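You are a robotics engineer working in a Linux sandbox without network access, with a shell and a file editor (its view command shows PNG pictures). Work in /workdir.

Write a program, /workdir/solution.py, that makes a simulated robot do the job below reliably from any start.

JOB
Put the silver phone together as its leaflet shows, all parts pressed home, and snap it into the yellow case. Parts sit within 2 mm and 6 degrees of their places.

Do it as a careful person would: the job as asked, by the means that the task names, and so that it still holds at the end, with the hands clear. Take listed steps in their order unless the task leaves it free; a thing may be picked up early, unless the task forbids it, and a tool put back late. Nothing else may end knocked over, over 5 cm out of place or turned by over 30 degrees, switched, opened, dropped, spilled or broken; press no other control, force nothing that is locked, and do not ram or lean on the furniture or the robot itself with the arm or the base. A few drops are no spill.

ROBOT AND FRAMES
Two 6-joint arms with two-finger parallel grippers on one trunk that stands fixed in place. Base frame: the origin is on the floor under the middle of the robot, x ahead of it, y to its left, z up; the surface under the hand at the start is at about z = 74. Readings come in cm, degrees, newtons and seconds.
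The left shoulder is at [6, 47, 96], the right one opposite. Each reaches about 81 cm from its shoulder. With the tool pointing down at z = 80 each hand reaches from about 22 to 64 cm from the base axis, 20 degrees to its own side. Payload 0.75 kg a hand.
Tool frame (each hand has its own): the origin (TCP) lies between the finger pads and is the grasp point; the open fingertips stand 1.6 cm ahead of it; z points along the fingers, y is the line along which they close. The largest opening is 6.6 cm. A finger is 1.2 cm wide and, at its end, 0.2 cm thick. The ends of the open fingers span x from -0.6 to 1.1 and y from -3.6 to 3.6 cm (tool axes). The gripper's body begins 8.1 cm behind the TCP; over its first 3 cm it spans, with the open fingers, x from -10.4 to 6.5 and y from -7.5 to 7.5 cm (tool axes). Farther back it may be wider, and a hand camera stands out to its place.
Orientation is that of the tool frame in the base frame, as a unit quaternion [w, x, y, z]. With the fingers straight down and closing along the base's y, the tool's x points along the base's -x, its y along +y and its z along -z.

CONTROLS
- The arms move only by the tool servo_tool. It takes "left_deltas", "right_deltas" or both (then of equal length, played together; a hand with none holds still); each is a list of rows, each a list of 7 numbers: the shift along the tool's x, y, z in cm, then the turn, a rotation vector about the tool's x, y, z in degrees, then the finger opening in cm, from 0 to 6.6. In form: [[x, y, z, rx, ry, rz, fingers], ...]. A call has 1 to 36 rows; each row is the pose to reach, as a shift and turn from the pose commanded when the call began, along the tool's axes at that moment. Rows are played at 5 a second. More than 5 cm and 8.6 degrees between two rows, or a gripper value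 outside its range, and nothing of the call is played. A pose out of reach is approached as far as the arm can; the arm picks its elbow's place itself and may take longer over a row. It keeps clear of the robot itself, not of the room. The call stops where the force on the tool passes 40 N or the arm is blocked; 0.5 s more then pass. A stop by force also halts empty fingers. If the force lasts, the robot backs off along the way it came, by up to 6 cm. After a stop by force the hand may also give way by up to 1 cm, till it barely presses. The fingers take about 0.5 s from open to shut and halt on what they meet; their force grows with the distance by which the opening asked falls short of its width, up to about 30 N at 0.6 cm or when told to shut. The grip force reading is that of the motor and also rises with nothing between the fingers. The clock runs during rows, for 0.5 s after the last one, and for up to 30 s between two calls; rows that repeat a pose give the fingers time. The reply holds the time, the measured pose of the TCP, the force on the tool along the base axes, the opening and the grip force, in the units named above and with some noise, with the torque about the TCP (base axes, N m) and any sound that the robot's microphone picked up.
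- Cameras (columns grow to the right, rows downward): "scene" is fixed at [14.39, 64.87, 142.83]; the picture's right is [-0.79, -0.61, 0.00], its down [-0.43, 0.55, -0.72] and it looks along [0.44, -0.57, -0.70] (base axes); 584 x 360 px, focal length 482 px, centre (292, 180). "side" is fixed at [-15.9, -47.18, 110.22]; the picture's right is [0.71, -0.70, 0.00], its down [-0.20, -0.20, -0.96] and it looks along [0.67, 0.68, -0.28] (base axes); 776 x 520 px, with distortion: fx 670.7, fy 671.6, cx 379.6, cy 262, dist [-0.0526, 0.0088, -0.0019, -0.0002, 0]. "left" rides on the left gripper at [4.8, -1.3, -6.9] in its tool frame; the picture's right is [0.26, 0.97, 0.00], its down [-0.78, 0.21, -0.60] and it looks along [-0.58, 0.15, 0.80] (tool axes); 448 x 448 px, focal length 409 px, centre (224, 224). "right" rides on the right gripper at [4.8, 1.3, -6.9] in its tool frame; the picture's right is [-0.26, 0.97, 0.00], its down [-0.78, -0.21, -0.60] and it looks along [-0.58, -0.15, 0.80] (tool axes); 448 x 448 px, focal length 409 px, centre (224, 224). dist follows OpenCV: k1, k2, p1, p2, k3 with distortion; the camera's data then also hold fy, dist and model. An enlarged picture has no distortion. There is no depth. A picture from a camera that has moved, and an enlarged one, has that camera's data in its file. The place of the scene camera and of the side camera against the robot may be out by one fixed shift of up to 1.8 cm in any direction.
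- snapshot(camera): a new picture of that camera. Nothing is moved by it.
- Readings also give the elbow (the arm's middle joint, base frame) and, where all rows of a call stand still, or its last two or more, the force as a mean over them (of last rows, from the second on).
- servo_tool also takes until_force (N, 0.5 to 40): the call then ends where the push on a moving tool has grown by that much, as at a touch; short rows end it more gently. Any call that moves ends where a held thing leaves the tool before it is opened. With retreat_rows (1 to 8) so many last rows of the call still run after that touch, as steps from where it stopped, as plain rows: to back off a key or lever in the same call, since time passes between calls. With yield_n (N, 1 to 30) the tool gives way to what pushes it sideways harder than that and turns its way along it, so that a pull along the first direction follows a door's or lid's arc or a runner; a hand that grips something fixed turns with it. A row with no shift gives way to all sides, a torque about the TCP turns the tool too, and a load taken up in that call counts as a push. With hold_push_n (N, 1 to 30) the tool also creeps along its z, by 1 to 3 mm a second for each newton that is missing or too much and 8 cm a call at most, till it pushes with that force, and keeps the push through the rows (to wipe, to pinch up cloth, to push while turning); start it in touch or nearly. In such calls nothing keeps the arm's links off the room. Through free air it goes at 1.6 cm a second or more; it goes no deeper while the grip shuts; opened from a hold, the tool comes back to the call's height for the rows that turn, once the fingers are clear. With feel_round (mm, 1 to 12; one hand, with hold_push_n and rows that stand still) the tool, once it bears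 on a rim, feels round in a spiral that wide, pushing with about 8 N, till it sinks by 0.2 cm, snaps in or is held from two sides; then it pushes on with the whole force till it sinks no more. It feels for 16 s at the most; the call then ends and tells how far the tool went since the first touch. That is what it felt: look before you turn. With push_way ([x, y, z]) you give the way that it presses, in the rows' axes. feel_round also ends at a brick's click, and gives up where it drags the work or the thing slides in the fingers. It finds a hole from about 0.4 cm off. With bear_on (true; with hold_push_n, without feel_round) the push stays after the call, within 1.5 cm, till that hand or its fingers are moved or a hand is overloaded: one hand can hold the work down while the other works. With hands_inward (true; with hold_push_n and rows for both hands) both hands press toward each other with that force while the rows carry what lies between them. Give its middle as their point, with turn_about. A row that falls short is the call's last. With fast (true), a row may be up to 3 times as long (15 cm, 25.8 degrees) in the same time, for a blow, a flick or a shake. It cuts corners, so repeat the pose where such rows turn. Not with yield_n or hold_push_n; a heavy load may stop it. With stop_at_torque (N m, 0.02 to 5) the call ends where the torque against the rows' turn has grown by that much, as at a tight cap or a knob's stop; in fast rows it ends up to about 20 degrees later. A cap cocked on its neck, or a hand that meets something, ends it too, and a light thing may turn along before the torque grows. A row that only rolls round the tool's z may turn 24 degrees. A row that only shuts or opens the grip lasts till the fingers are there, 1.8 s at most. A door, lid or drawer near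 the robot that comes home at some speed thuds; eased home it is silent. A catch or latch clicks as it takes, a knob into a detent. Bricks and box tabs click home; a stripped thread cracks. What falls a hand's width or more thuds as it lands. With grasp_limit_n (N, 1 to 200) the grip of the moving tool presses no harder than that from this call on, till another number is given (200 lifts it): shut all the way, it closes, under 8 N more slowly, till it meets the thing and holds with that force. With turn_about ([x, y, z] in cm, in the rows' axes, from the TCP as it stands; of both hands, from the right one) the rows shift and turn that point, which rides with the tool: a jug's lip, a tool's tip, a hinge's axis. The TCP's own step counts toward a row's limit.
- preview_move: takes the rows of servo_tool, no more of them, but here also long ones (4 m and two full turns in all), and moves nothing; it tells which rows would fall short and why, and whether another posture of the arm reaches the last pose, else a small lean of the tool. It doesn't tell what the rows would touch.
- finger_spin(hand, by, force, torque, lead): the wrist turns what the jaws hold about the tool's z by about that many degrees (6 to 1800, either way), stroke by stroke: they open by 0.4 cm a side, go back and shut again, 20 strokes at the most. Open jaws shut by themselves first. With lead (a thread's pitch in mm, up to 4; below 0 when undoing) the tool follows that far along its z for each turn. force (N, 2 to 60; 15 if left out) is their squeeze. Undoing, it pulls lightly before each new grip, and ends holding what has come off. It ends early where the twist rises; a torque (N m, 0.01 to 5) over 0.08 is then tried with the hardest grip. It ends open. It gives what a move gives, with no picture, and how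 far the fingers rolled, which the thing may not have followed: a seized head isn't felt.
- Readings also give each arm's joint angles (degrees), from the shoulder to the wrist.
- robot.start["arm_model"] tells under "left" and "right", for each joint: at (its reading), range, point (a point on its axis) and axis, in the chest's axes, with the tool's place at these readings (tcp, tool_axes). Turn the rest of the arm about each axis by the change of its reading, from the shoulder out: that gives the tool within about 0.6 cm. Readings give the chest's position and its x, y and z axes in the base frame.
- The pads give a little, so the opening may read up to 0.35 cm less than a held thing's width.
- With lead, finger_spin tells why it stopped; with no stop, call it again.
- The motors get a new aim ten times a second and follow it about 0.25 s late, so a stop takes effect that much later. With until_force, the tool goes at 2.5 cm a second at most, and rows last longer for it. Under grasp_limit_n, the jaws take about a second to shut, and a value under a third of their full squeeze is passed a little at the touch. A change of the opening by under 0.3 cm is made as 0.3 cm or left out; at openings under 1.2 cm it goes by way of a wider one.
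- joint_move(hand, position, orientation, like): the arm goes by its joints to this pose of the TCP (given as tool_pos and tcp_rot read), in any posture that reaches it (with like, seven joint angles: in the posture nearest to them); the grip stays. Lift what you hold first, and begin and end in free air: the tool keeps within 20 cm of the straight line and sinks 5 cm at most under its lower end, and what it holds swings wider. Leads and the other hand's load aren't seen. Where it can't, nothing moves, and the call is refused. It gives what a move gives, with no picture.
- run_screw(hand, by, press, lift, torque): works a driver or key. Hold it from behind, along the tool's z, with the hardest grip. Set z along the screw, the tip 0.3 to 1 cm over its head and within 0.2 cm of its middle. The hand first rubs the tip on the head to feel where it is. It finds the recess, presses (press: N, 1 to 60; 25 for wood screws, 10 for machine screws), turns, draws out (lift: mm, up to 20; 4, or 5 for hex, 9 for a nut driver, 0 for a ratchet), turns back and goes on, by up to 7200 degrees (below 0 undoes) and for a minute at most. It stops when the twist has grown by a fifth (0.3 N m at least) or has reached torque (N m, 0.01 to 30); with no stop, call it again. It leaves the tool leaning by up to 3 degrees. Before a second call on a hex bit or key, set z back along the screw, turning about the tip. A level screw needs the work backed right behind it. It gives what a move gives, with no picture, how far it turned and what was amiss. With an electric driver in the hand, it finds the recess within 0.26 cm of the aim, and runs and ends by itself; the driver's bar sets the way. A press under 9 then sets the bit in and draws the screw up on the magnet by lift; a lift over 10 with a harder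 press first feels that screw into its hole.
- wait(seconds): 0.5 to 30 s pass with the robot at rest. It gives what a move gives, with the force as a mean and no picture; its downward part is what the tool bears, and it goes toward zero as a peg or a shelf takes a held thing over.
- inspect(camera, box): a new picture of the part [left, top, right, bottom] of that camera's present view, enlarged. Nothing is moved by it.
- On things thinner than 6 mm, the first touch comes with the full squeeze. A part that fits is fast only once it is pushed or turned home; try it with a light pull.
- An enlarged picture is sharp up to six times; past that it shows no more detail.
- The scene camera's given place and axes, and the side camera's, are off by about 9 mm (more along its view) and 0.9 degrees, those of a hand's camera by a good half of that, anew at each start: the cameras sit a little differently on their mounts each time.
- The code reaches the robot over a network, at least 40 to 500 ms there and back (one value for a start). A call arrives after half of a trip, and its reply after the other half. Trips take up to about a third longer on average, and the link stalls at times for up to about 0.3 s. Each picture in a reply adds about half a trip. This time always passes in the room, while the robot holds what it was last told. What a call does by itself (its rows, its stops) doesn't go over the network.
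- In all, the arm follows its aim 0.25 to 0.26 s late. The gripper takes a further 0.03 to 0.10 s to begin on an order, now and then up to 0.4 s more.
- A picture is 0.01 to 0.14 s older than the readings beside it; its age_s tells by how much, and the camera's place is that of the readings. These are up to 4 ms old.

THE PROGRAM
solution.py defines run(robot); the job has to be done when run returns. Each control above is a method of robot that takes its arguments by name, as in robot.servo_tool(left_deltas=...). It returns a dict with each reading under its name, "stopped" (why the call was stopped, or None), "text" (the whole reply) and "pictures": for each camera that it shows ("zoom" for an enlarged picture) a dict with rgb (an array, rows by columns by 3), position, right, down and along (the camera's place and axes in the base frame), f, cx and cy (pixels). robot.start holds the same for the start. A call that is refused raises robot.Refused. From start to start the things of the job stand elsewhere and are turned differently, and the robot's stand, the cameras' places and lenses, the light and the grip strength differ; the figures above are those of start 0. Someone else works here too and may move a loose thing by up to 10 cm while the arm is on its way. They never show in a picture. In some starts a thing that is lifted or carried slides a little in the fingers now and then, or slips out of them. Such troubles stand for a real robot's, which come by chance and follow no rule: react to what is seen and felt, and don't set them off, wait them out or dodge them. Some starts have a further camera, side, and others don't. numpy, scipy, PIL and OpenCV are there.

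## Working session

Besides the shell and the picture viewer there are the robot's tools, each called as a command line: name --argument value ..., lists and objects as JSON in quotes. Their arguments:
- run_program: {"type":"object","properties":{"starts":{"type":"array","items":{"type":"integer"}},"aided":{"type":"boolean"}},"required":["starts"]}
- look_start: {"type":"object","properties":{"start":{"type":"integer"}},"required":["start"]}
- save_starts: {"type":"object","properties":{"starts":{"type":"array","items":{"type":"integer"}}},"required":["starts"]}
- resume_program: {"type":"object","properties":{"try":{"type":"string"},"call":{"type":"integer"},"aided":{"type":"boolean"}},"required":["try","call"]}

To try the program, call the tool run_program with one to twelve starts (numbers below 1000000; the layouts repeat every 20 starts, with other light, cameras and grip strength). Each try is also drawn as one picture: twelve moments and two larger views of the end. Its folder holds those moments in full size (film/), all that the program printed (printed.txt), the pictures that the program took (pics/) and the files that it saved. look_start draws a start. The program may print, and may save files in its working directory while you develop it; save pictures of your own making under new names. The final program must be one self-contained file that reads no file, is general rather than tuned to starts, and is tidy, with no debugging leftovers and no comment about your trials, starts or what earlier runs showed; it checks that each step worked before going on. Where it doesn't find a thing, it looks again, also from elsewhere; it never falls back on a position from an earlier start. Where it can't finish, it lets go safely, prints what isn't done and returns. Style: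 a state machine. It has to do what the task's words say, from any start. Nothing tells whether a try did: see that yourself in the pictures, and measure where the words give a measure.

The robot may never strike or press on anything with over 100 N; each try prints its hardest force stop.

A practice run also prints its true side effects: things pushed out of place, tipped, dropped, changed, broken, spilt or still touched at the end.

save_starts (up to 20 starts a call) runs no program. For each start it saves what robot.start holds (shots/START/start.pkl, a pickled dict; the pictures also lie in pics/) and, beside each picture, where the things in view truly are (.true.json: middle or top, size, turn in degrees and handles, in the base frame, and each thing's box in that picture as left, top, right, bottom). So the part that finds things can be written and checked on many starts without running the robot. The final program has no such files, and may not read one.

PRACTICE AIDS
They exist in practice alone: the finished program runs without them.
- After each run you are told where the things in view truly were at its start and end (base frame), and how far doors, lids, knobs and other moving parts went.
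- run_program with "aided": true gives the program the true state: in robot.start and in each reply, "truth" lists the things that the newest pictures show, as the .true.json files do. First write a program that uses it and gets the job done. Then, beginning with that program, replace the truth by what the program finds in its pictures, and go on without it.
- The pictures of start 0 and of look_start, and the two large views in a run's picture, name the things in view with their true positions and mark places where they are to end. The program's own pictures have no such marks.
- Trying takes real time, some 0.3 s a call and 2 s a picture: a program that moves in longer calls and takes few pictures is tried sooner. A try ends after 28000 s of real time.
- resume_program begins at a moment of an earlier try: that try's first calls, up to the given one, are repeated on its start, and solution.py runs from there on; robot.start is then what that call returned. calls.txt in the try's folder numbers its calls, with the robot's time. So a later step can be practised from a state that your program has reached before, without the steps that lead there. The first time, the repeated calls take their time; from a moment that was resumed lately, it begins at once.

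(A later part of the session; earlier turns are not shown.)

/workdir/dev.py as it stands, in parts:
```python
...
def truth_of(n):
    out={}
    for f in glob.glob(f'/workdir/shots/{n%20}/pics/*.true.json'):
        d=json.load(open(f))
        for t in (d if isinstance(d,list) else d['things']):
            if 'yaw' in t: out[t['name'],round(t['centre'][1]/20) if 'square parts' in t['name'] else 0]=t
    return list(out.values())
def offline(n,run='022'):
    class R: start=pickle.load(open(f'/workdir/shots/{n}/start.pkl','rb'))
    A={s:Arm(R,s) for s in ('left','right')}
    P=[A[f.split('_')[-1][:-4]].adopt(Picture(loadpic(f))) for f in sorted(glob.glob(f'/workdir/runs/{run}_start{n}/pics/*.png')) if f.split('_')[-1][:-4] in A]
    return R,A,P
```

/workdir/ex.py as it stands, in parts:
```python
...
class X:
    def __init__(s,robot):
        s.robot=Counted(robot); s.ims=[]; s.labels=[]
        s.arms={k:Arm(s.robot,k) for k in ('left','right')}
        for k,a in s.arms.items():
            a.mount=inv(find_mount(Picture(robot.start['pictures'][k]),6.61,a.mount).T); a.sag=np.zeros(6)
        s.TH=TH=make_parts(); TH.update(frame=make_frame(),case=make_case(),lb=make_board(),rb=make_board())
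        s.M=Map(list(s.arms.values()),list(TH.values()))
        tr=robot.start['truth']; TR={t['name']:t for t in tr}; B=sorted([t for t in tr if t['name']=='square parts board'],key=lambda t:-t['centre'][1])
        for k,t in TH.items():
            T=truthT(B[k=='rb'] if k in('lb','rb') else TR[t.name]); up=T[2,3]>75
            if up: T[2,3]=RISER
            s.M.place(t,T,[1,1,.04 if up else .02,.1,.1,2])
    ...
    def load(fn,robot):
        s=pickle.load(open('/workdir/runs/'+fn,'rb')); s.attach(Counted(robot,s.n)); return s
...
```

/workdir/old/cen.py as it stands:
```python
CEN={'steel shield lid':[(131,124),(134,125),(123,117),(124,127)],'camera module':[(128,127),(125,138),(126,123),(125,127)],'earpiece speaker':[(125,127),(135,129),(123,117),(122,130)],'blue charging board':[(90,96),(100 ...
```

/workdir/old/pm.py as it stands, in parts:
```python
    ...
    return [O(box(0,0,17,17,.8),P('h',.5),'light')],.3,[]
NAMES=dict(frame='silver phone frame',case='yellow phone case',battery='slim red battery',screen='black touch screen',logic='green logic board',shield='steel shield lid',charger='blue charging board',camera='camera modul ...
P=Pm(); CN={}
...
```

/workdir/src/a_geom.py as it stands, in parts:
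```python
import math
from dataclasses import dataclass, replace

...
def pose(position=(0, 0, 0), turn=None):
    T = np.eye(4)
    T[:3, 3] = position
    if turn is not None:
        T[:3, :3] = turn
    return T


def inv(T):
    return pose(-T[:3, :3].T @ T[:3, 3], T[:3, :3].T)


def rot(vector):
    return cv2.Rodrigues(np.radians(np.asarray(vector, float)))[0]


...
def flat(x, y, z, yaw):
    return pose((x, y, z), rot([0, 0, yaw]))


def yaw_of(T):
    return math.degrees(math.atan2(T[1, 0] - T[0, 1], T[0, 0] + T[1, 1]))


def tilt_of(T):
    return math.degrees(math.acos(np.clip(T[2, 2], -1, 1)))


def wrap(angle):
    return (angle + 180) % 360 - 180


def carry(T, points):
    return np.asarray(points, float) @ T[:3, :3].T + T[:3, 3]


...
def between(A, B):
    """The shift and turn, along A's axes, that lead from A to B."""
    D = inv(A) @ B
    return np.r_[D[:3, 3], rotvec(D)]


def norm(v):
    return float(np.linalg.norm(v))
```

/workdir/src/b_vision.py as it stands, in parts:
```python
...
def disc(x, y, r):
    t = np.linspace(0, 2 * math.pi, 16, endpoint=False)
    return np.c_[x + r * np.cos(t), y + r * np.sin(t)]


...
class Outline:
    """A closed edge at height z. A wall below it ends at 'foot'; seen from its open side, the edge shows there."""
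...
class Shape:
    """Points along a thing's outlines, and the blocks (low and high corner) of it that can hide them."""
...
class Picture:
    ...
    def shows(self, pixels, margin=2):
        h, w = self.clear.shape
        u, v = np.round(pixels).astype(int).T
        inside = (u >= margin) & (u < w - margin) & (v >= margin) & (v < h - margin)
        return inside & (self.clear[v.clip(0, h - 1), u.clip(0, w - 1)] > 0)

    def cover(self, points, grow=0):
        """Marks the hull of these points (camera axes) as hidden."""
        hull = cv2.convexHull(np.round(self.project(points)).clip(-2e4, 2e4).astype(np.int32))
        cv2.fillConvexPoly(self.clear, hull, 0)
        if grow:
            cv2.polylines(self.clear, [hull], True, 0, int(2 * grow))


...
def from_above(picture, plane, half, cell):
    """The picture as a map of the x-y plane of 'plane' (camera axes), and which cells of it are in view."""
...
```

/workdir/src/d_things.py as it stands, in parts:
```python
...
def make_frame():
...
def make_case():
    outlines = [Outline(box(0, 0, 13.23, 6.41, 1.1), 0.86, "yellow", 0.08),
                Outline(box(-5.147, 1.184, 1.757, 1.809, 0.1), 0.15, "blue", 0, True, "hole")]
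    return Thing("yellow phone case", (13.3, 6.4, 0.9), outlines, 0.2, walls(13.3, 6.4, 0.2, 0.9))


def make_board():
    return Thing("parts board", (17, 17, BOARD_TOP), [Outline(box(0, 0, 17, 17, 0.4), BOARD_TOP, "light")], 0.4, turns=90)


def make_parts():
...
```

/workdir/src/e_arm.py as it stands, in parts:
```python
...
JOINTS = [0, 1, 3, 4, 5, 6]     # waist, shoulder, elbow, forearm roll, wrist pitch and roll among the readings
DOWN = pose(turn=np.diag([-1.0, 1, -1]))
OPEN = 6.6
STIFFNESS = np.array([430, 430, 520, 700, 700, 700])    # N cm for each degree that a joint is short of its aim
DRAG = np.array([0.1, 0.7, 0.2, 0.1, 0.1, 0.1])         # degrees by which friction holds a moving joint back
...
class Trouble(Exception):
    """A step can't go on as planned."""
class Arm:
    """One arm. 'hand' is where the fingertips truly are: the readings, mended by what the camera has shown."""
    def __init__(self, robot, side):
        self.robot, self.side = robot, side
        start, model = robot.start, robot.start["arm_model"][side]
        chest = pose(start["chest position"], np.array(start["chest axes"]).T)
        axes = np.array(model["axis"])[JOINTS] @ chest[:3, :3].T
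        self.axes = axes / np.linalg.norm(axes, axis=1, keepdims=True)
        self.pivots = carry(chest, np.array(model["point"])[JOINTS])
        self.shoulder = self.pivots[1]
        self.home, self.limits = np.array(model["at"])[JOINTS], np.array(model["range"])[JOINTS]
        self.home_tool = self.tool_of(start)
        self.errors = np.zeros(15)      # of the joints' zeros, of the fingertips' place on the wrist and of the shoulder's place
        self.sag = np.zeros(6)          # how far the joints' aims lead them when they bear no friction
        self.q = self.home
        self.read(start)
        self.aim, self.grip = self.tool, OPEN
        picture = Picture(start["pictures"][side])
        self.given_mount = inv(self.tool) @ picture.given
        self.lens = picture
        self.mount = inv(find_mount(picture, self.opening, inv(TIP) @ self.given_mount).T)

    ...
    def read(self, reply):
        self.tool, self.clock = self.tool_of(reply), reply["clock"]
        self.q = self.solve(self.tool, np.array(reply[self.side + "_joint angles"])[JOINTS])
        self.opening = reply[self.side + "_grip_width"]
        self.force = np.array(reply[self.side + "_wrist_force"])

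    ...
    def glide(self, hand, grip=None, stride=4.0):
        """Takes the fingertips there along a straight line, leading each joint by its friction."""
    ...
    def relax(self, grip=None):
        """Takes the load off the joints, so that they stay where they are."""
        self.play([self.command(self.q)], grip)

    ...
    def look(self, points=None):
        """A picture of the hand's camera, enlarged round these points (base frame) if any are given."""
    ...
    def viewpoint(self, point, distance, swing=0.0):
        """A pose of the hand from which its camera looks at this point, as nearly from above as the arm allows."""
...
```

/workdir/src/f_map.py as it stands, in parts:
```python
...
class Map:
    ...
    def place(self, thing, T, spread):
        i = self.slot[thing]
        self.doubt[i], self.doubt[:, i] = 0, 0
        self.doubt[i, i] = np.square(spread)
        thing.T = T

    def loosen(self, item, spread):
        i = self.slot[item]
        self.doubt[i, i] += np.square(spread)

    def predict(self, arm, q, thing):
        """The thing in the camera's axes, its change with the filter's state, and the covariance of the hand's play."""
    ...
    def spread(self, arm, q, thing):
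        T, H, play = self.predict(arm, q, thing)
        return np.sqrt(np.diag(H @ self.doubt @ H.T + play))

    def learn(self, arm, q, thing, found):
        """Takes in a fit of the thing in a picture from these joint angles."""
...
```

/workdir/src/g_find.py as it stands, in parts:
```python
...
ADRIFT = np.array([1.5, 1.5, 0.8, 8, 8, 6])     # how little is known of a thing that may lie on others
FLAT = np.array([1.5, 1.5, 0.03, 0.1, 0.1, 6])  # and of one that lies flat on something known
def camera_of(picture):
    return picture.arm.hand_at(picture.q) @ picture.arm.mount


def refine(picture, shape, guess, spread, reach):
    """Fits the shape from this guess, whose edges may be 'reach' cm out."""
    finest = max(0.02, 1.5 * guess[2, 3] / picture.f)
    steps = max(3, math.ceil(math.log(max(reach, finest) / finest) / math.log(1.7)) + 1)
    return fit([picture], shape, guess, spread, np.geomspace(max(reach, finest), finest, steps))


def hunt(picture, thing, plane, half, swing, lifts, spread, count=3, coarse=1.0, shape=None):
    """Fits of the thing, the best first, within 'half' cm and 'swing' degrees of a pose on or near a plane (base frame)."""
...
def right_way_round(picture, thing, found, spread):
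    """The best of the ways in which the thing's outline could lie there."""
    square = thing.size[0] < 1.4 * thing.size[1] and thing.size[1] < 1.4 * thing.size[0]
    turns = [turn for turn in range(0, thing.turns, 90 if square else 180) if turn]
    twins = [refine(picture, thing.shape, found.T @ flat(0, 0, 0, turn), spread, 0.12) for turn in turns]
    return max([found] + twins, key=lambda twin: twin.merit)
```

```bash
cd /workdir && cat > t2.py <<'E'
from dev import *
def middle(p):
    C=camera_of(p); return C[:3,3]+C[:3,2]*(TABLE-C[2,3])/C[2,2]
for n in map(int,sys.argv[1:]):
    R,A,P=offline(n); boards=[make_board(),make_board()]; TH=dict(frame=make_frame(),case=make_case(),**make_parts()); TR=truth_of(n); t0=time.time(); print('==',n)
    M=Map(list(A.values()),boards+list(TH.values()))
    S=[(F,p) for p in P for F in hunt(p,boards[0],pose(middle(p)),20,45,(-2,0,2),[2,2,2.5,5,5,5],3,1.8) if F.score>.85 and F.seen>.45]
    used=set()
    for F,p in sorted(S,key=lambda s:-s[0].merit):
        T=camera_of(p)@F.T
        b=next((b for b in boards if b.T is None or norm(b.T[:2,3]-T[:2,3])<8),None)
        if b is None or (b,p) in used: continue
        used.add((b,p))
        if b.T is None: M.place(b,flat(T[0,3],T[1,3],TABLE,yaw_of(T)),[4,4,.02,.05,.05,10])
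        turn=90*round((yaw_of(b.T)-yaw_of(T))/90); F=refine(p,b.shape,F.T@flat(0,0,0,turn),[1,1,1,3,3,3],.15)
        M.learn(p.arm,p.q,b,F)
    for b in boards:
        t=min((t for t in TR if 'square parts' in t['name']),key=lambda t:norm(b.T[:2,3]-t['centre'][:2])); print(' board',b.T[:2,3]-t['centre'][:2],'%.1f'%((yaw_of(b.T)-t['yaw']+45)%90-45),end='')
    print(' n',len(used),'res',np.max([np.abs(between(M.predict(p.arm,p.q,b)[0],refine(p,b.shape,M.predict(p.arm,p.q,b)[0],[1,1,1,3,3,3],.3).T)) for b,p in used],0))
    for k in ('frame','case','battery'):
        t=TH[k]; tr=[x for x in TR if x['name']==t.name][0]; C=[]
        for p in P:
            for F in hunt(p,t,pose(middle(p)+[0,0,.3*(k=='battery')]),22,180,(0,),ADRIFT,2):
                if F.merit>.3: F=right_way_round(p,t,F,ADRIFT); C.append((F,camera_of(p)@F.T))
        C.sort(key=lambda c:-c[0].merit); ok=lambda T:norm(T[:2,3]-tr['centre'][:2])<2 and abs(wrap(yaw_of(T)-tr['yaw']))<10
        F,T=C[0]; bad=[(f.merit,norm(T[:2,3]-tr['centre'][:2])) for f,T in C if not ok(T)]
        print(f" {k:8s}{'ok ' if ok(T) else 'BAD'} {F.score:.2f} {F.seen:.2f} d{T[:2,3]-tr['centre'][:2]} z{T[2,3]-74:.2f} tilt {tilt_of(T):.0f}/{tr['tilt']} good {sum(ok(T) for f,T in C)} false",np.array(bad[:1]).ravel())
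    print(' t %.0f'%(time.time()-t0))
E
(python t2.py 0 1 2 4 7 > v/a.txt &  python t2.py 8 10 11 13 16 > v/b.txt; wait); cat v/a.txt v/b.txt
```

```text
== 0
 board [-0.11  0.31] -0.5 board [-0.01  0.2 ] -0.2 n 8 res [0.06 0.03 0.17 0.15 0.4  0.08]
 frame   ok  0.98 0.95 d[-0.17  0.35] z0.27 tilt 1/0 good 4 false [0.59 2.29]
 case    ok  0.99 0.71 d[0.09 0.42] z-0.32 tilt 1/0 good 10 false [ 0.61 17.51]
 battery ok  0.92 1.00 d[0.06 0.22] z0.19 tilt 10/10 good 7 false [ 0.76 42.43]
 t 30
== 1
 board [0.25 0.47] 0.3 board [0.66 0.17] 0.7 n 8 res [0.07 0.02 0.13 0.28 0.15 0.05]
 frame   ok  0.96 0.96 d[0.37 0.34] z0.20 tilt 0/0 good 5 false [0.48 2.22]
 case    ok  1.00 0.44 d[0.48 0.31] z0.25 tilt 3/0 good 5 false [ 0.61 16.52]
 battery ok  1.00 0.92 d[0.21 0.35] z0.42 tilt 4/6 good 4 false [0.56 1.37]
 t 31
== 2
 board [-0.35  0.14] 0.5 board [-0.85  0.55] 1.2 n 5 res [0.02 0.02 0.05 0.41 0.16 0.06]
 frame   ok  0.98 1.00 d[-0.29  0.11] z0.05 tilt 1/0 good 4 false [0.49 2.53]
 case    ok  0.99 0.45 d[-0.26  0.29] z0.30 tilt 2/0 good 7 false [ 0.65 49.75]
 battery ok  0.98 1.00 d[-1.29  0.82] z0.75 tilt 16/17 good 6 false [0.7  2.05]
 t 33
== 4
 board [-0.62 -0.14] -0.0 board [-0.78 -0.04] 0.1 n 10 res [0.04 0.04 0.15 0.25 0.22 0.09]
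 frame   ok  0.87 0.99 d[-0.7  -0.05] z0.15 tilt 0/0 good 4 false [0.48 2.68]
 case    ok  0.99 0.71 d[-0.33 -0.61] z-0.57 tilt 4/5 good 5 false [0.73 2.33]
 battery ok  0.83 1.00 d[-0.86 -0.  ] z0.57 tilt 6/6 good 7 false [ 0.57 15.25]
 t 29
== 7
 board [0.07 1.05] 1.3 board [-0.76  0.05] -0.3 n 8 res [0.05 0.03 0.04 0.1  0.15 0.05]
 frame   ok  0.97 1.00 d[0.65 0.8 ] z-0.03 tilt 0/0 good 5 false [0.45 2.01]
 case    ok  0.73 0.71 d[0.87 0.87] z-0.37 tilt 1/0 good 4 false [0.7 2. ]
 battery ok  0.99 1.00 d[-0.53  0.21] z0.72 tilt 0/0 good 7 false [0.7  0.81]
 t 28
== 8
 board [0.88 0.41] 0.5 board [ 0.43 -0.46] -1.0 n 7 res [0.05 0.04 0.03 0.06 0.1  0.05]
 frame   ok  0.97 1.00 d[1.13 0.39] z-0.08 tilt 1/0 good 5 false [0.47 2.75]
 case    ok  1.00 0.44 d[1.27 0.51] z0.02 tilt 2/0 good 7 false [ 0.7  27.88]
 battery ok  0.87 1.00 d[ 0.51 -0.42] z0.33 tilt 9/6 good 4 false [ 0.59 37.19]
 t 30
== 10
 board [-0.12  0.41] -0.0 board [0.34 0.51] 0.7 n 7 res [0.02 0.05 0.07 0.11 0.24 0.03]
 frame   ok  0.99 1.00 d[0.1 0.3] z0.01 tilt 0/0 good 4 false [0.46 2.3 ]
 case    ok  1.00 0.45 d[0.33 0.61] z0.08 tilt 0/0 good 8 false [ 0.64 21.41]
 battery ok  1.00 1.00 d[-0.05  0.47] z0.42 tilt 2/0 good 6 false [0.63 2.17]
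 t 31
== 11
 board [-0.13 -0.52] -0.4 board [ 0.14 -0.3 ] -0.5 n 7 res [0.08 0.03 0.15 0.47 0.39 0.06]
 frame   ok  0.78 0.90 d[-0.01 -0.38] z-0.08 tilt 0/0 good 6 false [ 0.42 14.47]
 case    ok  0.99 0.72 d[ 0.23 -0.56] z-0.55 tilt 1/0 good 8 false [ 0.58 18.48]
 battery ok  0.98 1.00 d[ 0.18 -0.09] z0.07 tilt 3/4 good 5 false [ 0.73 46.46]
 t 32
== 13
 board [-0.14  0.07] 0.6 board [0.02 0.2 ] 0.4 n 6 res [0.03 0.03 0.05 0.27 0.45 0.07]
 frame   ok  0.85 1.00 d[-0.04  0.01] z0.01 tilt 3/0 good 3 false [0.39 2.57]
 case    ok  0.97 0.72 d[0.18 0.33] z-0.68 tilt 3/0 good 6 false [0.68 1.44]
 battery ok  1.00 0.63 d[-0.24  0.05] z1.26 tilt 17/17 good 6 false [ 0.59 51.7 ]
 t 28
== 16
 board [ 0.71 -0.09] 0.2 board [ 0.68 -0.1 ] -0.4 n 9 res [0.04 0.02 0.04 0.18 0.12 0.05]
 frame   ok  0.97 0.74 d[ 0.69 -0.07] z-0.04 tilt 1/0 good 8 false [0.46 2.94]
 case    ok  0.98 0.44 d[1.05 0.23] z-0.45 tilt 4/0 good 5 false [ 0.65 24.07]
 battery ok  0.89 1.00 d[ 1.27 -0.58] z0.13 tilt 9/11 good 5 false [0.67 0.73]
 t 28
```

```bash
cd /workdir
cat > t3.py <<'E'
from dev import *
def middle(p):
    C=camera_of(p); return C[:3,3]+C[:3,2]*(TABLE-C[2,3])/C[2,2]
ims=[]
for n,k in [(0,4),(7,4),(16,4)]:
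    R,A,P=offline(n); B=make_board(); p=P[k]
    F=hunt(p,B,pose(middle(p)),20,45,(-2,0,2),[2,2,2.5,5,5,5],3,1.8)[0]; print(F.score,F.seen)
    v,c=from_above(p,F.T@pose((0,0,1.3)),9,.03); v=v.astype(np.uint8); m=((v[...,0].astype(int)-v[...,1])>25)&(v[...,2]>v[...,1]-5)
    cs=cv2.findContours(m.astype(np.uint8),0,2)[0]; r=cv2.minAreaRect(max(cs,key=cv2.contourArea)); print((np.array(r[0])-300)*.03,np.array(r[1])*.03,r[2])
E
python t3.py
```

```text
1.0 0.90625
[-4.22 -3.18] [4.59 5.28] 0.0
1.0 0.825
[-4.25 -3.17] [5.31 4.59] 90.0
1.0 0.825
[-4.26 -3.19] [5.31 4.68] 90.0
```

```bash
cd /workdir && cat > src/d_things.py <<'E'


# ---------------------------------------------------------------- the things of the job
# Each thing's origin is the middle of its underside. Once put together, all have their axes alike.

TABLE = 74.0
BOARD_TOP, RISER_TOP = 0.47, 1.3            # parts lie ready on foam risers, which stand on two boards
FLOOR, RIB, RIM = 0.107, 0.337, 0.626       # heights within the frame
CASE_FLOOR, CASE_WALL = 0.15, 0.86
DOWN = pose(turn=np.diag([-1.0, 1, -1]))    # a hand that points down
OPEN = 6.6

POCKETS = {
    "camera": (-5.151, 1.252, 1.768, 2.271), "earpiece": (-5.150, -1.248, 1.467, 2.170),
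    "logic": (-2.901, 0, 2.267, 5.069), "battery": (1.293, 0, 5.762, 5.068), "speaker": (5.191, 1.530, 1.667, 1.708),
    "charger": (5.189, -0.231, 1.664, 1.526), "motor": (5.190, -1.761, 1.664, 1.224),
}


@dataclass
class Grasp:
    hand: np.ndarray        # in the thing's axes
    width: float
    opening: float          # of the jaws on their way down
    lean: float
    cost: float


def grasps(size, turns, depths, shifts=(0,), wall=None):
    """Ways to take a thing between the fingertips: across its whole width, or by one wall that thick."""
    for turn, depth, shift, lean in itertools.product(turns, depths, shifts, (0, 12, -12, 24, -24, 35, -35)):
        width = size[1 if turn % 180 == 0 else 0]
        for side in (0,) if wall is None else (-1, 1):
            place = (shift, side * (width - (wall or 0)) / 2, depth + 0.3 * abs(math.sin(math.radians(lean))))
            hand = flat(0, 0, 0, turn) @ pose(place, rot([0, lean, 0])) @ DOWN
            cost = 0.06 * abs(lean) + 0.25 * abs(shift) + 0.2 * depths.index(depth)
            for room, extra in ((1.4, 0), (0.7, 0.4)):
                yield Grasp(hand, wall or width, min(OPEN, (wall or width) + room), lean, cost + extra)


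def block(corners, low, high):
    return [[*corners.min(0), low], [*corners.max(0), high]]


def walls(sx, sy, thick, height):
    x, y = sx / 2, sy / 2
    return [[[-x, -y, 0], [x, thick - y, height]], [[-x, y - thick, 0], [x, y, height]],
            [[-x, -y, 0], [thick - x, y, height]], [[x - thick, -y, 0], [x, y, height]]]


class Thing:
    """How a thing looks (outlines, blocks), what room it takes (solids), how it is held and where it belongs."""

    def __init__(self, key, name, size, outlines, spacing, blocks=(), solids=None, turns=360):
        self.key, self.name, self.size, self.turns = key, name, np.array(size), turns
        self.outlines, self.blocks, self.spacing = outlines, list(blocks), spacing
        self.shape = Shape(outlines, spacing, blocks)
        self.solids = solids or [block(box(0, 0, *size[:2]), 0, size[2])]
        self.grasps, self.squeeze = [], 10
        self.base, self.seat, self.drop = None, None, 0.0
        self.T, self.lost, self.level = None, True, False

    def belongs(self, base, place, drop):
        """Its seat in another thing, and the least height over that seat from which it is let go."""
        self.base, self.seat, self.drop = base, pose(place), drop

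    def corners(self, grow=0.0):
        x, y, h = self.size[0] / 2 + grow, self.size[1] / 2 + grow, self.size[2]
        return np.array([(a, b, c) for c in (0, h) for a, b in [(x, y), (-x, y), (-x, -y), (x, -y)]])

    def footprint(self, grow=0.0, T=None):
        return carry(self.T if T is None else T, self.corners(grow)[:4])[:, :2].astype(np.float32)

    def take_in(self, part):
        """From now on the part is a piece of this thing."""
        x, y, z = part.seat[:3, 3]
        kept = [o for o in self.outlines if o.tag != part.key and (part.key != "screen" or o.tag == "rim")]
        self.outlines = kept + [replace(o, corners=o.corners + (x, y), z=o.z + z, foot=o.foot and o.foot + z)
                                for o in part.outlines[part.size.max() < 5.5:]]
        self.shape = Shape(self.outlines, self.spacing, self.blocks)
        self.solids = self.solids + list(np.array(part.solids) + (x, y, z))
        self.size[2] = max(self.size[2], z + part.size[2])


def make_board():
    return Thing("board", "parts board", (17, 17, BOARD_TOP), [Outline(box(0, 0, 17, 17, 0.4), BOARD_TOP, "light")], 0.4, turns=90)


def make_riser(size):
    """The foam under a part of this size."""
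    sx, sy, height = size[0] - 0.5, size[1] - 0.5, RISER_TOP - BOARD_TOP
    return Thing("riser", "riser", (sx, sy, height), [Outline(box(0, 0, sx, sy), height, "red", 0)], 0.2, turns=180)


def make_case():
    outlines = [Outline(box(0, 0, 13.23, 6.41, 1.1), CASE_WALL, "yellow", 0.08),
                Outline(box(-5.147, 1.184, 1.757, 1.809, 0.1), CASE_FLOOR, "blue", 0, True, "hole")]
    solids = walls(13.3, 6.42, 0.22, CASE_WALL) + [block(box(0, 0, 13.3, 6.42), 0, CASE_FLOOR)]
    case = Thing("case", "yellow case", (13.3, 6.42, CASE_WALL), outlines, 0.2, walls(13.1, 6.3, 0.15, 0.8), solids)
    case.grasps = [*grasps(case.size, (0, 180), (0.4,), (0, -2, 2, -4, 4), 0.2), *grasps(case.size, (90, 270), (0.4,), wall=0.2)]
    case.squeeze = 20
    return case


def make_frame(case):
    outlines = [Outline(box(*place), RIB, "light", FLOOR, True, key) for key, place in POCKETS.items()]
    outlines += [Outline(box(-2.901, 0, 1.206, 3.008), FLOOR, "warm", tag="logic"),
                 Outline(disc(-5.150, 1.252, 0.606), FLOOR, "dark", tag="camera"),
                 Outline(box(0, 0, 12.46, 5.56, 0.75), RIM, "dark", tag="screen"),
                 Outline(box(0, 0, 12.78, 5.885, 0.9), RIM, "warm", tag="rim", weight=0.5)]
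    rim = walls(12.78, 5.885, 0.16, RIM)
    frame = Thing("frame", "phone", (12.78, 5.885, RIM), outlines, 0.15, rim, rim + [block(box(0, 0, 12.78, 5.885), 0, RIB)])
    frame.grasps, frame.squeeze = list(grasps(frame.size, (0, 180), (0.2,), (0, -1.2, 1.2, -2.4, 2.4))), 22
    frame.belongs(case, (0, 0, CASE_FLOOR), CASE_WALL - CASE_FLOOR + 0.03)
    return frame


def make_parts(frame):
    """The parts, in the leaflet's order."""
    def part(key, name, size, outlines, spacing=0.07, raised=(), turns=360, depths=(0.12,), shifts=(0,)):
        blocks = [block(outlines[k].corners, outlines[0].z, outlines[k].z) for k in raised]
        thing = Thing(key, name, size, outlines, spacing, blocks, turns=turns)
        thing.grasps = list(grasps(size, (0, 180) if size[0] > OPEN else (0, 90, 180, 270), depths, shifts))
        if key in POCKETS:
            thing.belongs(frame, (*POCKETS[key][:2], FLOOR), RIB - FLOOR + 0.05)
        return thing

    thin = (-0.08, 0.0)
    logic = part("logic", "logic board", (2.2, 5.0, 0.29), [
        Outline(box(0, 0, 2.202, 5.004, 0.1), 0.087, "green", 0.05), Outline(box(0, 1.555, 1.815, 1.512), 0.284, "light"),
        Outline(box(-0.403, -0.095, 0.903, 1.295), 0.29, "dark", 0.087, tag="shield", weight=0.3),
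        Outline(box(0.601, -0.097, 0.418, 1.315), 0.287, "warm", tag="shield"),
        Outline(box(0.101, -1.951, 1.324, 0.817), 0.278, "red")], 0.1, (1, 2, 3, 4), depths=thin)
    shield = part("shield", "shield lid", (1.9, 1.67, 0.11), [
        Outline(box(0, 0, 1.893, 1.668, 0.15), 0.106, "any", 0.05), Outline(box(-0.468, 0, 0.296, 0.9), 0.21, "yellow", 0.106),
        Outline(box(0.348, 0, 0.875, 0.89), 0.375, "any")], raised=(1, 2), depths=thin)
    earpiece = part("earpiece", "earpiece", (1.4, 2.1, 0.37), [
        Outline(box(0, 0, 1.404, 2.105, 0.1), 0.341, "dark", 0.05), Outline(box(0, 0, 0.614, 1.414), 0.376, "light"),
        Outline(box(0, 0, 0.305, 1.106), 0.376, "dark")], turns=180)
    camera = part("camera", "camera module", (1.7, 2.2, 0.42), [
        Outline(box(0, 0, 1.694, 2.192, 0.1), 0.401, "any", 0.05), Outline(box(0.381, 0, 0.865, 0.905), 0.43, "warm"),
        Outline(box(0.6, 0, 0.302, 0.996), 0.431, "dark")])
    charger = part("charger", "charging board", (1.6, 1.46, 0.39), [
        Outline(box(0, 0, 1.605, 1.459, 0.1), 0.096, "blue", 0.05), Outline(box(-0.451, 0, 0.31, 0.92), 0.222, "yellow", 0.096),
        Outline(box(0.351, 0, 0.86, 0.893), 0.396, "warm")], raised=(1, 2), depths=thin)
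    charger.solids = [block(box(0, 0, 1.6, 1.46), 0, 0.1), block(box(0.08, 0, 1.4, 0.92), 0, 0.39)]
    motor = part("motor", "vibration motor", (1.6, 1.165, 0.37), [
        Outline(box(0, 0, 1.603, 1.166, 0.1), 0.355, "warm", 0.05), Outline(box(0, 0, 1.018, 0.617), 0.376, "blue")], turns=180)
    speaker = part("speaker", "loudspeaker", (1.6, 1.64, 0.4), [
        Outline(box(0, 0, 1.601, 1.643, 0.1), 0.378, "dark", 0.05), Outline(disc(0, 0, 0.614), 0.411, "light"),
        Outline(disc(0, 0, 0.319)[::2], 0.411, "dark")], turns=180)
    battery = part("battery", "battery", (5.69, 4.99, 0.41), [
        Outline(box(0, 0, 5.69, 4.99, 0.12), 0.413, "red", 0.056), Outline(box(2.353, 0, 0.812, 4.804), 0.413, "green"),
        Outline(box(2.405, -1.207, 0.379, 1.087), 0.413, "dark")], 0.15, depths=(0.12, 0.22), shifts=(0, -0.8, 0.8, -1.6, 1.6))
    screen = part("screen", "screen", (12.64, 5.744, 0.305), [
        Outline(box(0, 0, 12.64, 5.744, 0.8), 0.305, "any", 0.144),
        Outline(np.array([(-5.829, -1.158), (-5.829, -2.594), (-4.331, -2.594)]), 0.305, "yellow"),
        Outline(box(-6.003, 0, 0.213, 1.34, 0.08), 0.305, "light")], 0.15, depths=(0.03,), shifts=(0, -1.2, 1.2, -2.4, 2.4))
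    shield.belongs(frame, (-2.9, -0.1, 0.39), 0.1)
    screen.belongs(frame, (0, 0, 0.48), RIM - 0.48 + 0.05)
    battery.squeeze = screen.squeeze = 16
    return [logic, shield, earpiece, camera, charger, motor, speaker, battery, screen]
E
python - <<'E'
s=open('/workdir/src/e_arm.py').read()
s=s.replace('''DOWN = pose(turn=np.diag([-1.0, 1, -1]))
OPEN = 6.6
''','')
s=s.replace('''        self.aim, self.grip = self.tool, OPEN
''','''        self.aim, self.grip, self.parked = self.tool, OPEN, False
        self.load, self.held = None, None       # the thing between the fingers, and its pose in the hand's axes
''')
open('/workdir/src/e_arm.py','w').write(s)
s=open('/workdir/src/a_geom.py').read()
s=s.replace('import math\n','import itertools\nimport math\n')
s=s.replace('''def norm(v):''','''def raised(T, height):
    return pose((0, 0, height)) @ T


def norm(v):''')
open('/workdir/src/a_geom.py','w').write(s)
E
cat > src/h_bench.py <<'E'


# ---------------------------------------------------------------- the bench: what lies where

class Lost(Trouble):
    def __init__(self, thing):
        super().__init__("the " + thing.name + " isn't where it was")
        thing.lost = True


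class Bench:
    """Keeps track of the things, and takes the hands over them."""

    def __init__(self, robot):
        self.arms = [Arm(robot, side) for side in ("left", "right")]
        self.case = make_case()
        self.frame = make_frame(self.case)
        self.parts = make_parts(self.frame)
        self.battery = self.parts[-2]
        self.loose = [self.case, self.frame, *self.parts]       # things that aren't yet fast in another
        self.boards, self.pad, self.risers = [make_board(), make_board()], make_riser(self.battery.size), []
        self.map = Map(self.arms, [*self.boards, self.pad, *self.loose])
        self.area = None        # the outline of the table's part that the job takes up

    def lying(self, *apart):
        """The things whose places on the table are known."""
        carried = [arm.load for arm in self.arms]
        return [thing for thing in [*self.boards, self.pad, *self.risers, *self.loose]
                if not thing.lost and thing not in apart and thing not in carried]

    def lying_on(self, thing, *apart):
        """The loose things that lie on this one."""
        upper = []
        for other in self.lying(thing, *apart):
            area, common = cv2.intersectConvexConvex(thing.footprint(), other.footprint())
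            if other in self.loose and area > 0.02:
                spot = common.reshape(-1, 2).mean(0)
                a, b = [T[2, 3] - T[:2, 2] @ (spot - T[:2, 3]) / T[2, 2] for T in (thing.T, other.T)]
                upper += [other] * bool(b > a)
        return upper

    # Moves over the things.

    def ceiling(self):
        tops = [carry(thing.T, thing.corners())[:, 2].max() for thing in self.lying()]
        return max([TABLE + 2.0, *tops]) + 1.6

    def rise(self, arm):
        hang = 0 if arm.load is None else arm.hand[2, 3] - carry(arm.hand @ arm.held, arm.load.corners())[:, 2].min()
        short = self.ceiling() + max(hang, 0) - arm.hand[2, 3]
        if short > 0.6:
            arm.glide(raised(arm.hand, short), stride=2)

    def park(self, arm):
        if not arm.parked:
            self.rise(arm)
            arm.glide(flat(26, math.copysign(34, arm.shoulder[1]), 100, 0) @ DOWN)
            arm.parked = True

    def travel(self, arm, hand, grip=None):
        """Takes a hand over everything to this pose, with the other hand out of its way."""
        for other in self.arms:
            if other is not arm:
                self.park(other)
        arm.parked = False
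        if norm(arm.hand[:2, 3] - hand[:2, 3]) > 1 or norm(between(arm.hand, hand)[3:]) > 10:
            self.rise(arm)
        arm.glide(hand, grip, 4 if arm.load is None else 3)

    def hover(self, arm, hand, height, grip=None):
        self.travel(arm, raised(hand, max(height, self.ceiling() + 0.3 - hand[2, 3])), grip)

    def peer(self, point, distance, swing=0.0, arm=None):
        """A picture of this spot, taken with the hand that is best placed for it."""
        for arm in [arm] if arm else sorted(self.arms, key=lambda a: norm(a.shoulder - point) + 30 * (a.load is not None)):
            hand = arm.viewpoint(point, distance, swing * np.sign(arm.shoulder[1]))
            if hand is not None:
                self.travel(arm, hand, OPEN if arm.load is None else None)
                arm.relax()
                return arm.look()
        return None

    # Sightings.

    def shaded(self, picture, things=()):
        """The picture without these things, and without what the hand holds."""
        picture, arm = copy.copy(picture), picture.arm
        picture.clear = picture.clear.copy()
        for thing in things:
            picture.cover(carry(inv(camera_of(picture)) @ thing.T, thing.corners(0.08)), 2)
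        if arm.load is not None:
            picture.cover(carry(inv(arm.mount) @ arm.held, arm.load.corners(0.03)), 2)
        return picture

    def note(self, picture, thing, found):
        """Takes a sighting into the map, and gives the pose that it shows."""
        T = camera_of(picture) @ found.T
        level = TABLE + min((0, BOARD_TOP, RISER_TOP), key=lambda z: abs(TABLE + z - T[2, 3]))
        if thing in (self.frame, self.case):
            level = TABLE
        lies_flat = abs(T[2, 3] - level) < 0.3 and tilt_of(T) < (1.2 + 6 / thing.size.max())
        moved = thing.lost or not (lies_flat and thing.level) or abs(thing.T[2, 3] - level) > 0.2 or np.any(
            np.abs(between(thing.T, T)[[0, 1, 5]]) > 3 * self.map.spread(picture.arm, picture.q, thing)[[0, 1, 5]] + (0, 0, 1))
        if not moved:
            self.map.loosen(thing, (0.1, 0.1, 0, 0, 0, 0.5))
        elif lies_flat:
            self.map.place(thing, flat(T[0, 3], T[1, 3], level, yaw_of(T)), FLAT * (1, 1, 1, 1, 1, 1) if level == TABLE else FLAT * (1, 1, 2, 3, 3, 1))
        else:
            self.map.place(thing, T, ADRIFT)
        self.map.learn(picture.arm, picture.q, thing, found)
        thing.lost, thing.level = False, lies_flat
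        return camera_of(picture) @ found.T

    def measure(self, arm, thing, half, picture=None, hiding=()):
        """The pose of a thing close under the hand, which should be within 'half' cm of where it was."""
        picture = picture or arm.look(carry(thing.T, thing.corners(half)))
        picture = self.shaded(picture, {*hiding, *self.lying_on(thing)})
        tilt = 0.4 if thing.level else 4
        fits = hunt(picture, thing, thing.T, half, 3 + 2 * half, (-0.25, 0, 0.25), (0.3, 0.3, 0.2, tilt, tilt, 3), 2)
        if not fits or fits[0].score < 0.6 or fits[0].seen < 0.1:
            raise Lost(thing)
        return self.note(picture, thing, fits[0])

    def pick_out(self, picture, thing, plane, half):
        """Looks for the thing in a picture that was just taken, and makes sure of it in enlarged ones."""
        sightings, picture = [], self.shaded(picture)
        for rough in hunt(picture, thing, plane, half, 180, (0,), ADRIFT * (1, 1, 0.6, 1, 1, 1), 4):
            T = camera_of(picture) @ rough.T
            taken = any(norm(T[:2, 3] - other.T[:2, 3]) < 0.8 and abs(other.size.max() - thing.size.max()) < 2
                        for other in self.lying(thing) if other in self.loose)
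            if rough.merit < 0.25 or taken or not TABLE - 1.5 < T[2, 3] < TABLE + 3:
                continue
            zoom = self.shaded(picture.arm.look(carry(T, thing.corners(0.7))))
            fits = [refine(zoom, thing.shape, inv(camera_of(zoom)) @ T, ADRIFT, 0.3)]
            fits += hunt(zoom, thing, flat(*T[:3, 3], yaw_of(T)), 0.8, 180 if thing.size.max() < 3 else 6, (-0.5, 0.5), ADRIFT, 2)
            found = right_way_round(zoom, thing, max(fits, key=lambda f: f.merit), ADRIFT)
            T = camera_of(zoom) @ found.T
            if TABLE - 0.7 < T[2, 3] < TABLE + 2.5 and tilt_of(T) < 35:
                sightings.append((found.merit, zoom, found))
                if found.merit > 0.82:
                    break
        merit, zoom, found = max(sightings, key=lambda s: s[0], default=(0, None, None))
        if merit < 0.62:
            return False
        self.note(zoom, thing, found)
        return True

    def seek(self, thing):
        """Looks for a thing round where it was last seen, and then all over the bench."""
        distance, pitch = (26, 13) if thing.size.max() < 5.5 else (33, 16)
        low, high = self.area.min(0) - 3, self.area.max(0) + 3
        last = (low + high) / 2 if thing.T is None else thing.T[:2, 3]
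        lines = [np.linspace(a + pitch / 2, b - pitch / 2, math.ceil((b - a) / pitch)) for a, b in zip(low, high)]
        spots = sorted(itertools.product(*lines), key=lambda spot: norm(spot - last))
        for swing, spot in [(0, last), (-50, last), *[(swing, spot) for swing in (0, -50) for spot in spots]]:
            picture = self.peer(np.array([*spot, TABLE + 0.6]), distance, swing)
            if picture and self.pick_out(picture, thing, pose((*spot, TABLE + 0.6)), distance / 2):
                return
        raise Trouble("the " + thing.name + " is nowhere to be seen")

    # The first look round.

    def survey(self):
        pictures = [self.peer(np.array([x, math.copysign(y, arm.shoulder[1]), TABLE]), 40, arm=arm)
                    for arm in self.arms for x, y in ((33, 6), (50, 6), (50, 28), (33, 28))]
        pictures = [picture for picture in pictures if picture]
        self.find_boards(pictures)
        for thing in (self.frame, self.case, self.battery):
            self.find_roughly(pictures, thing)
        small = [part for part in self.parts if part is not self.battery]
        for swing, board in itertools.product((-55, 35), sorted(self.boards, key=lambda b: b.T[1, 3])):
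            picture = self.peer(board.T[:3, 3], 29, swing)
            found = refine(picture, board.shape, inv(camera_of(picture)) @ board.T, ADRIFT, 0.8)
            if found.score > 0.8:
                self.map.learn(picture.arm, picture.q, board, found)
            self.find_on_board(picture, board, small)
        self.area = cv2.convexHull(np.vstack([thing.footprint() for thing in [*self.boards, *self.loose]
                                              if thing.T is not None])).reshape(-1, 2)
        for thing in (self.battery, self.case, self.frame):
            self.seek(thing)

    def find_boards(self, pictures):
        """Finds the two boards. They lie flat, so each sight of them tells how the arm errs."""
        sightings = [(found, picture) for picture in pictures
                     for found in hunt(picture, self.boards[0], pose(middle_of(picture)), 20, 45, (-2, 0, 2), (2, 2, 2.5, 5, 5, 5), 3, 2.2)
                     if found.score > 0.84 and found.seen > 0.45]
        used = set()
        for found, picture in sorted(sightings, key=lambda s: -s[0].merit):
            T = camera_of(picture) @ found.T
            board = next((b for b in self.boards if b.lost or norm(b.T[:2, 3] - T[:2, 3]) < 8), None)
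            if board is None or (board, picture) in used:
                continue
            used.add((board, picture))
            if board.lost:
                self.map.place(board, flat(T[0, 3], T[1, 3], TABLE, yaw_of(T)), (4, 4, 0.02, 0.05, 0.05, 10))
                board.lost = False
            turn = flat(0, 0, 0, 90 * round((yaw_of(board.T) - yaw_of(T)) / 90))
            self.map.learn(picture.arm, picture.q, board, refine(picture, board.shape, found.T @ turn, (1, 1, 1, 3, 3, 3), 0.15))
        if any(board.lost for board in self.boards):
            raise Trouble("the parts boards weren't found")

    def find_roughly(self, pictures, thing):
        """Notes where the thing seems to be, for a closer look."""
        middle, best = np.mean([board.T[:2, 3] for board in self.boards], axis=0), 0.4
        for picture in sorted(pictures, key=lambda p: norm(middle_of(p)[:2] - middle)):
            for found in hunt(picture, thing, pose(middle_of(picture)), 22, 180, (0.2,), ADRIFT, 2):
                T = camera_of(picture) @ found.T
                if found.merit > best and np.all(np.abs(T[:2, 3] - middle) < (25, 36)):
                    best, thing.T = found.merit, T
            if best > 0.88:
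                break

    def find_on_board(self, picture, board, parts):
        """Picks out those of the parts that lie on this board, and the risers there."""
        for part in sorted(parts, key=lambda p: -p.size.max()):
            if part.lost and self.pick_out(picture, part, raised(board.T, RISER_TOP), 8.5) and part.T[2, 3] > TABLE + 1:
                riser = make_riser(part.size)
                riser.T, riser.lost = flat(*part.T[:2, 3], TABLE + BOARD_TOP, yaw_of(part.T)), False
                self.risers.append(riser)
        if self.pad.lost:
            fits = hunt(picture, self.pad, raised(board.T, BOARD_TOP), 6.5, 90, (0,), FLAT, 1)
            if fits and fits[0].merit > 0.55:
                self.note(picture, self.pad, fits[0])
E
python - <<'E'
s=open('/workdir/src/g_find.py').read()
s=s.replace('''def refine(''','''def middle_of(picture):
    """The spot of the table in the middle of the picture."""
    C = camera_of(picture)
    return C[:3, 3] + C[:3, 2] * (TABLE - C[2, 3]) / C[2, 2]


def refine(''')
open('/workdir/src/g_find.py','w').write(s)
s=open('/workdir/src/a_geom.py').read()
s=s.replace('import itertools\n','import copy\nimport itertools\n')
open('/workdir/src/a_geom.py','w').write(s)
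s=open('/workdir/src/h_bench.py').read()
s=s.replace("FLAT * (1, 1, 1, 1, 1, 1) if level == TABLE else FLAT * (1, 1, 2, 3, 3, 1))","FLAT)")
open('/workdir/src/h_bench.py','w').write(s)
E
```

```text
(no output)
```

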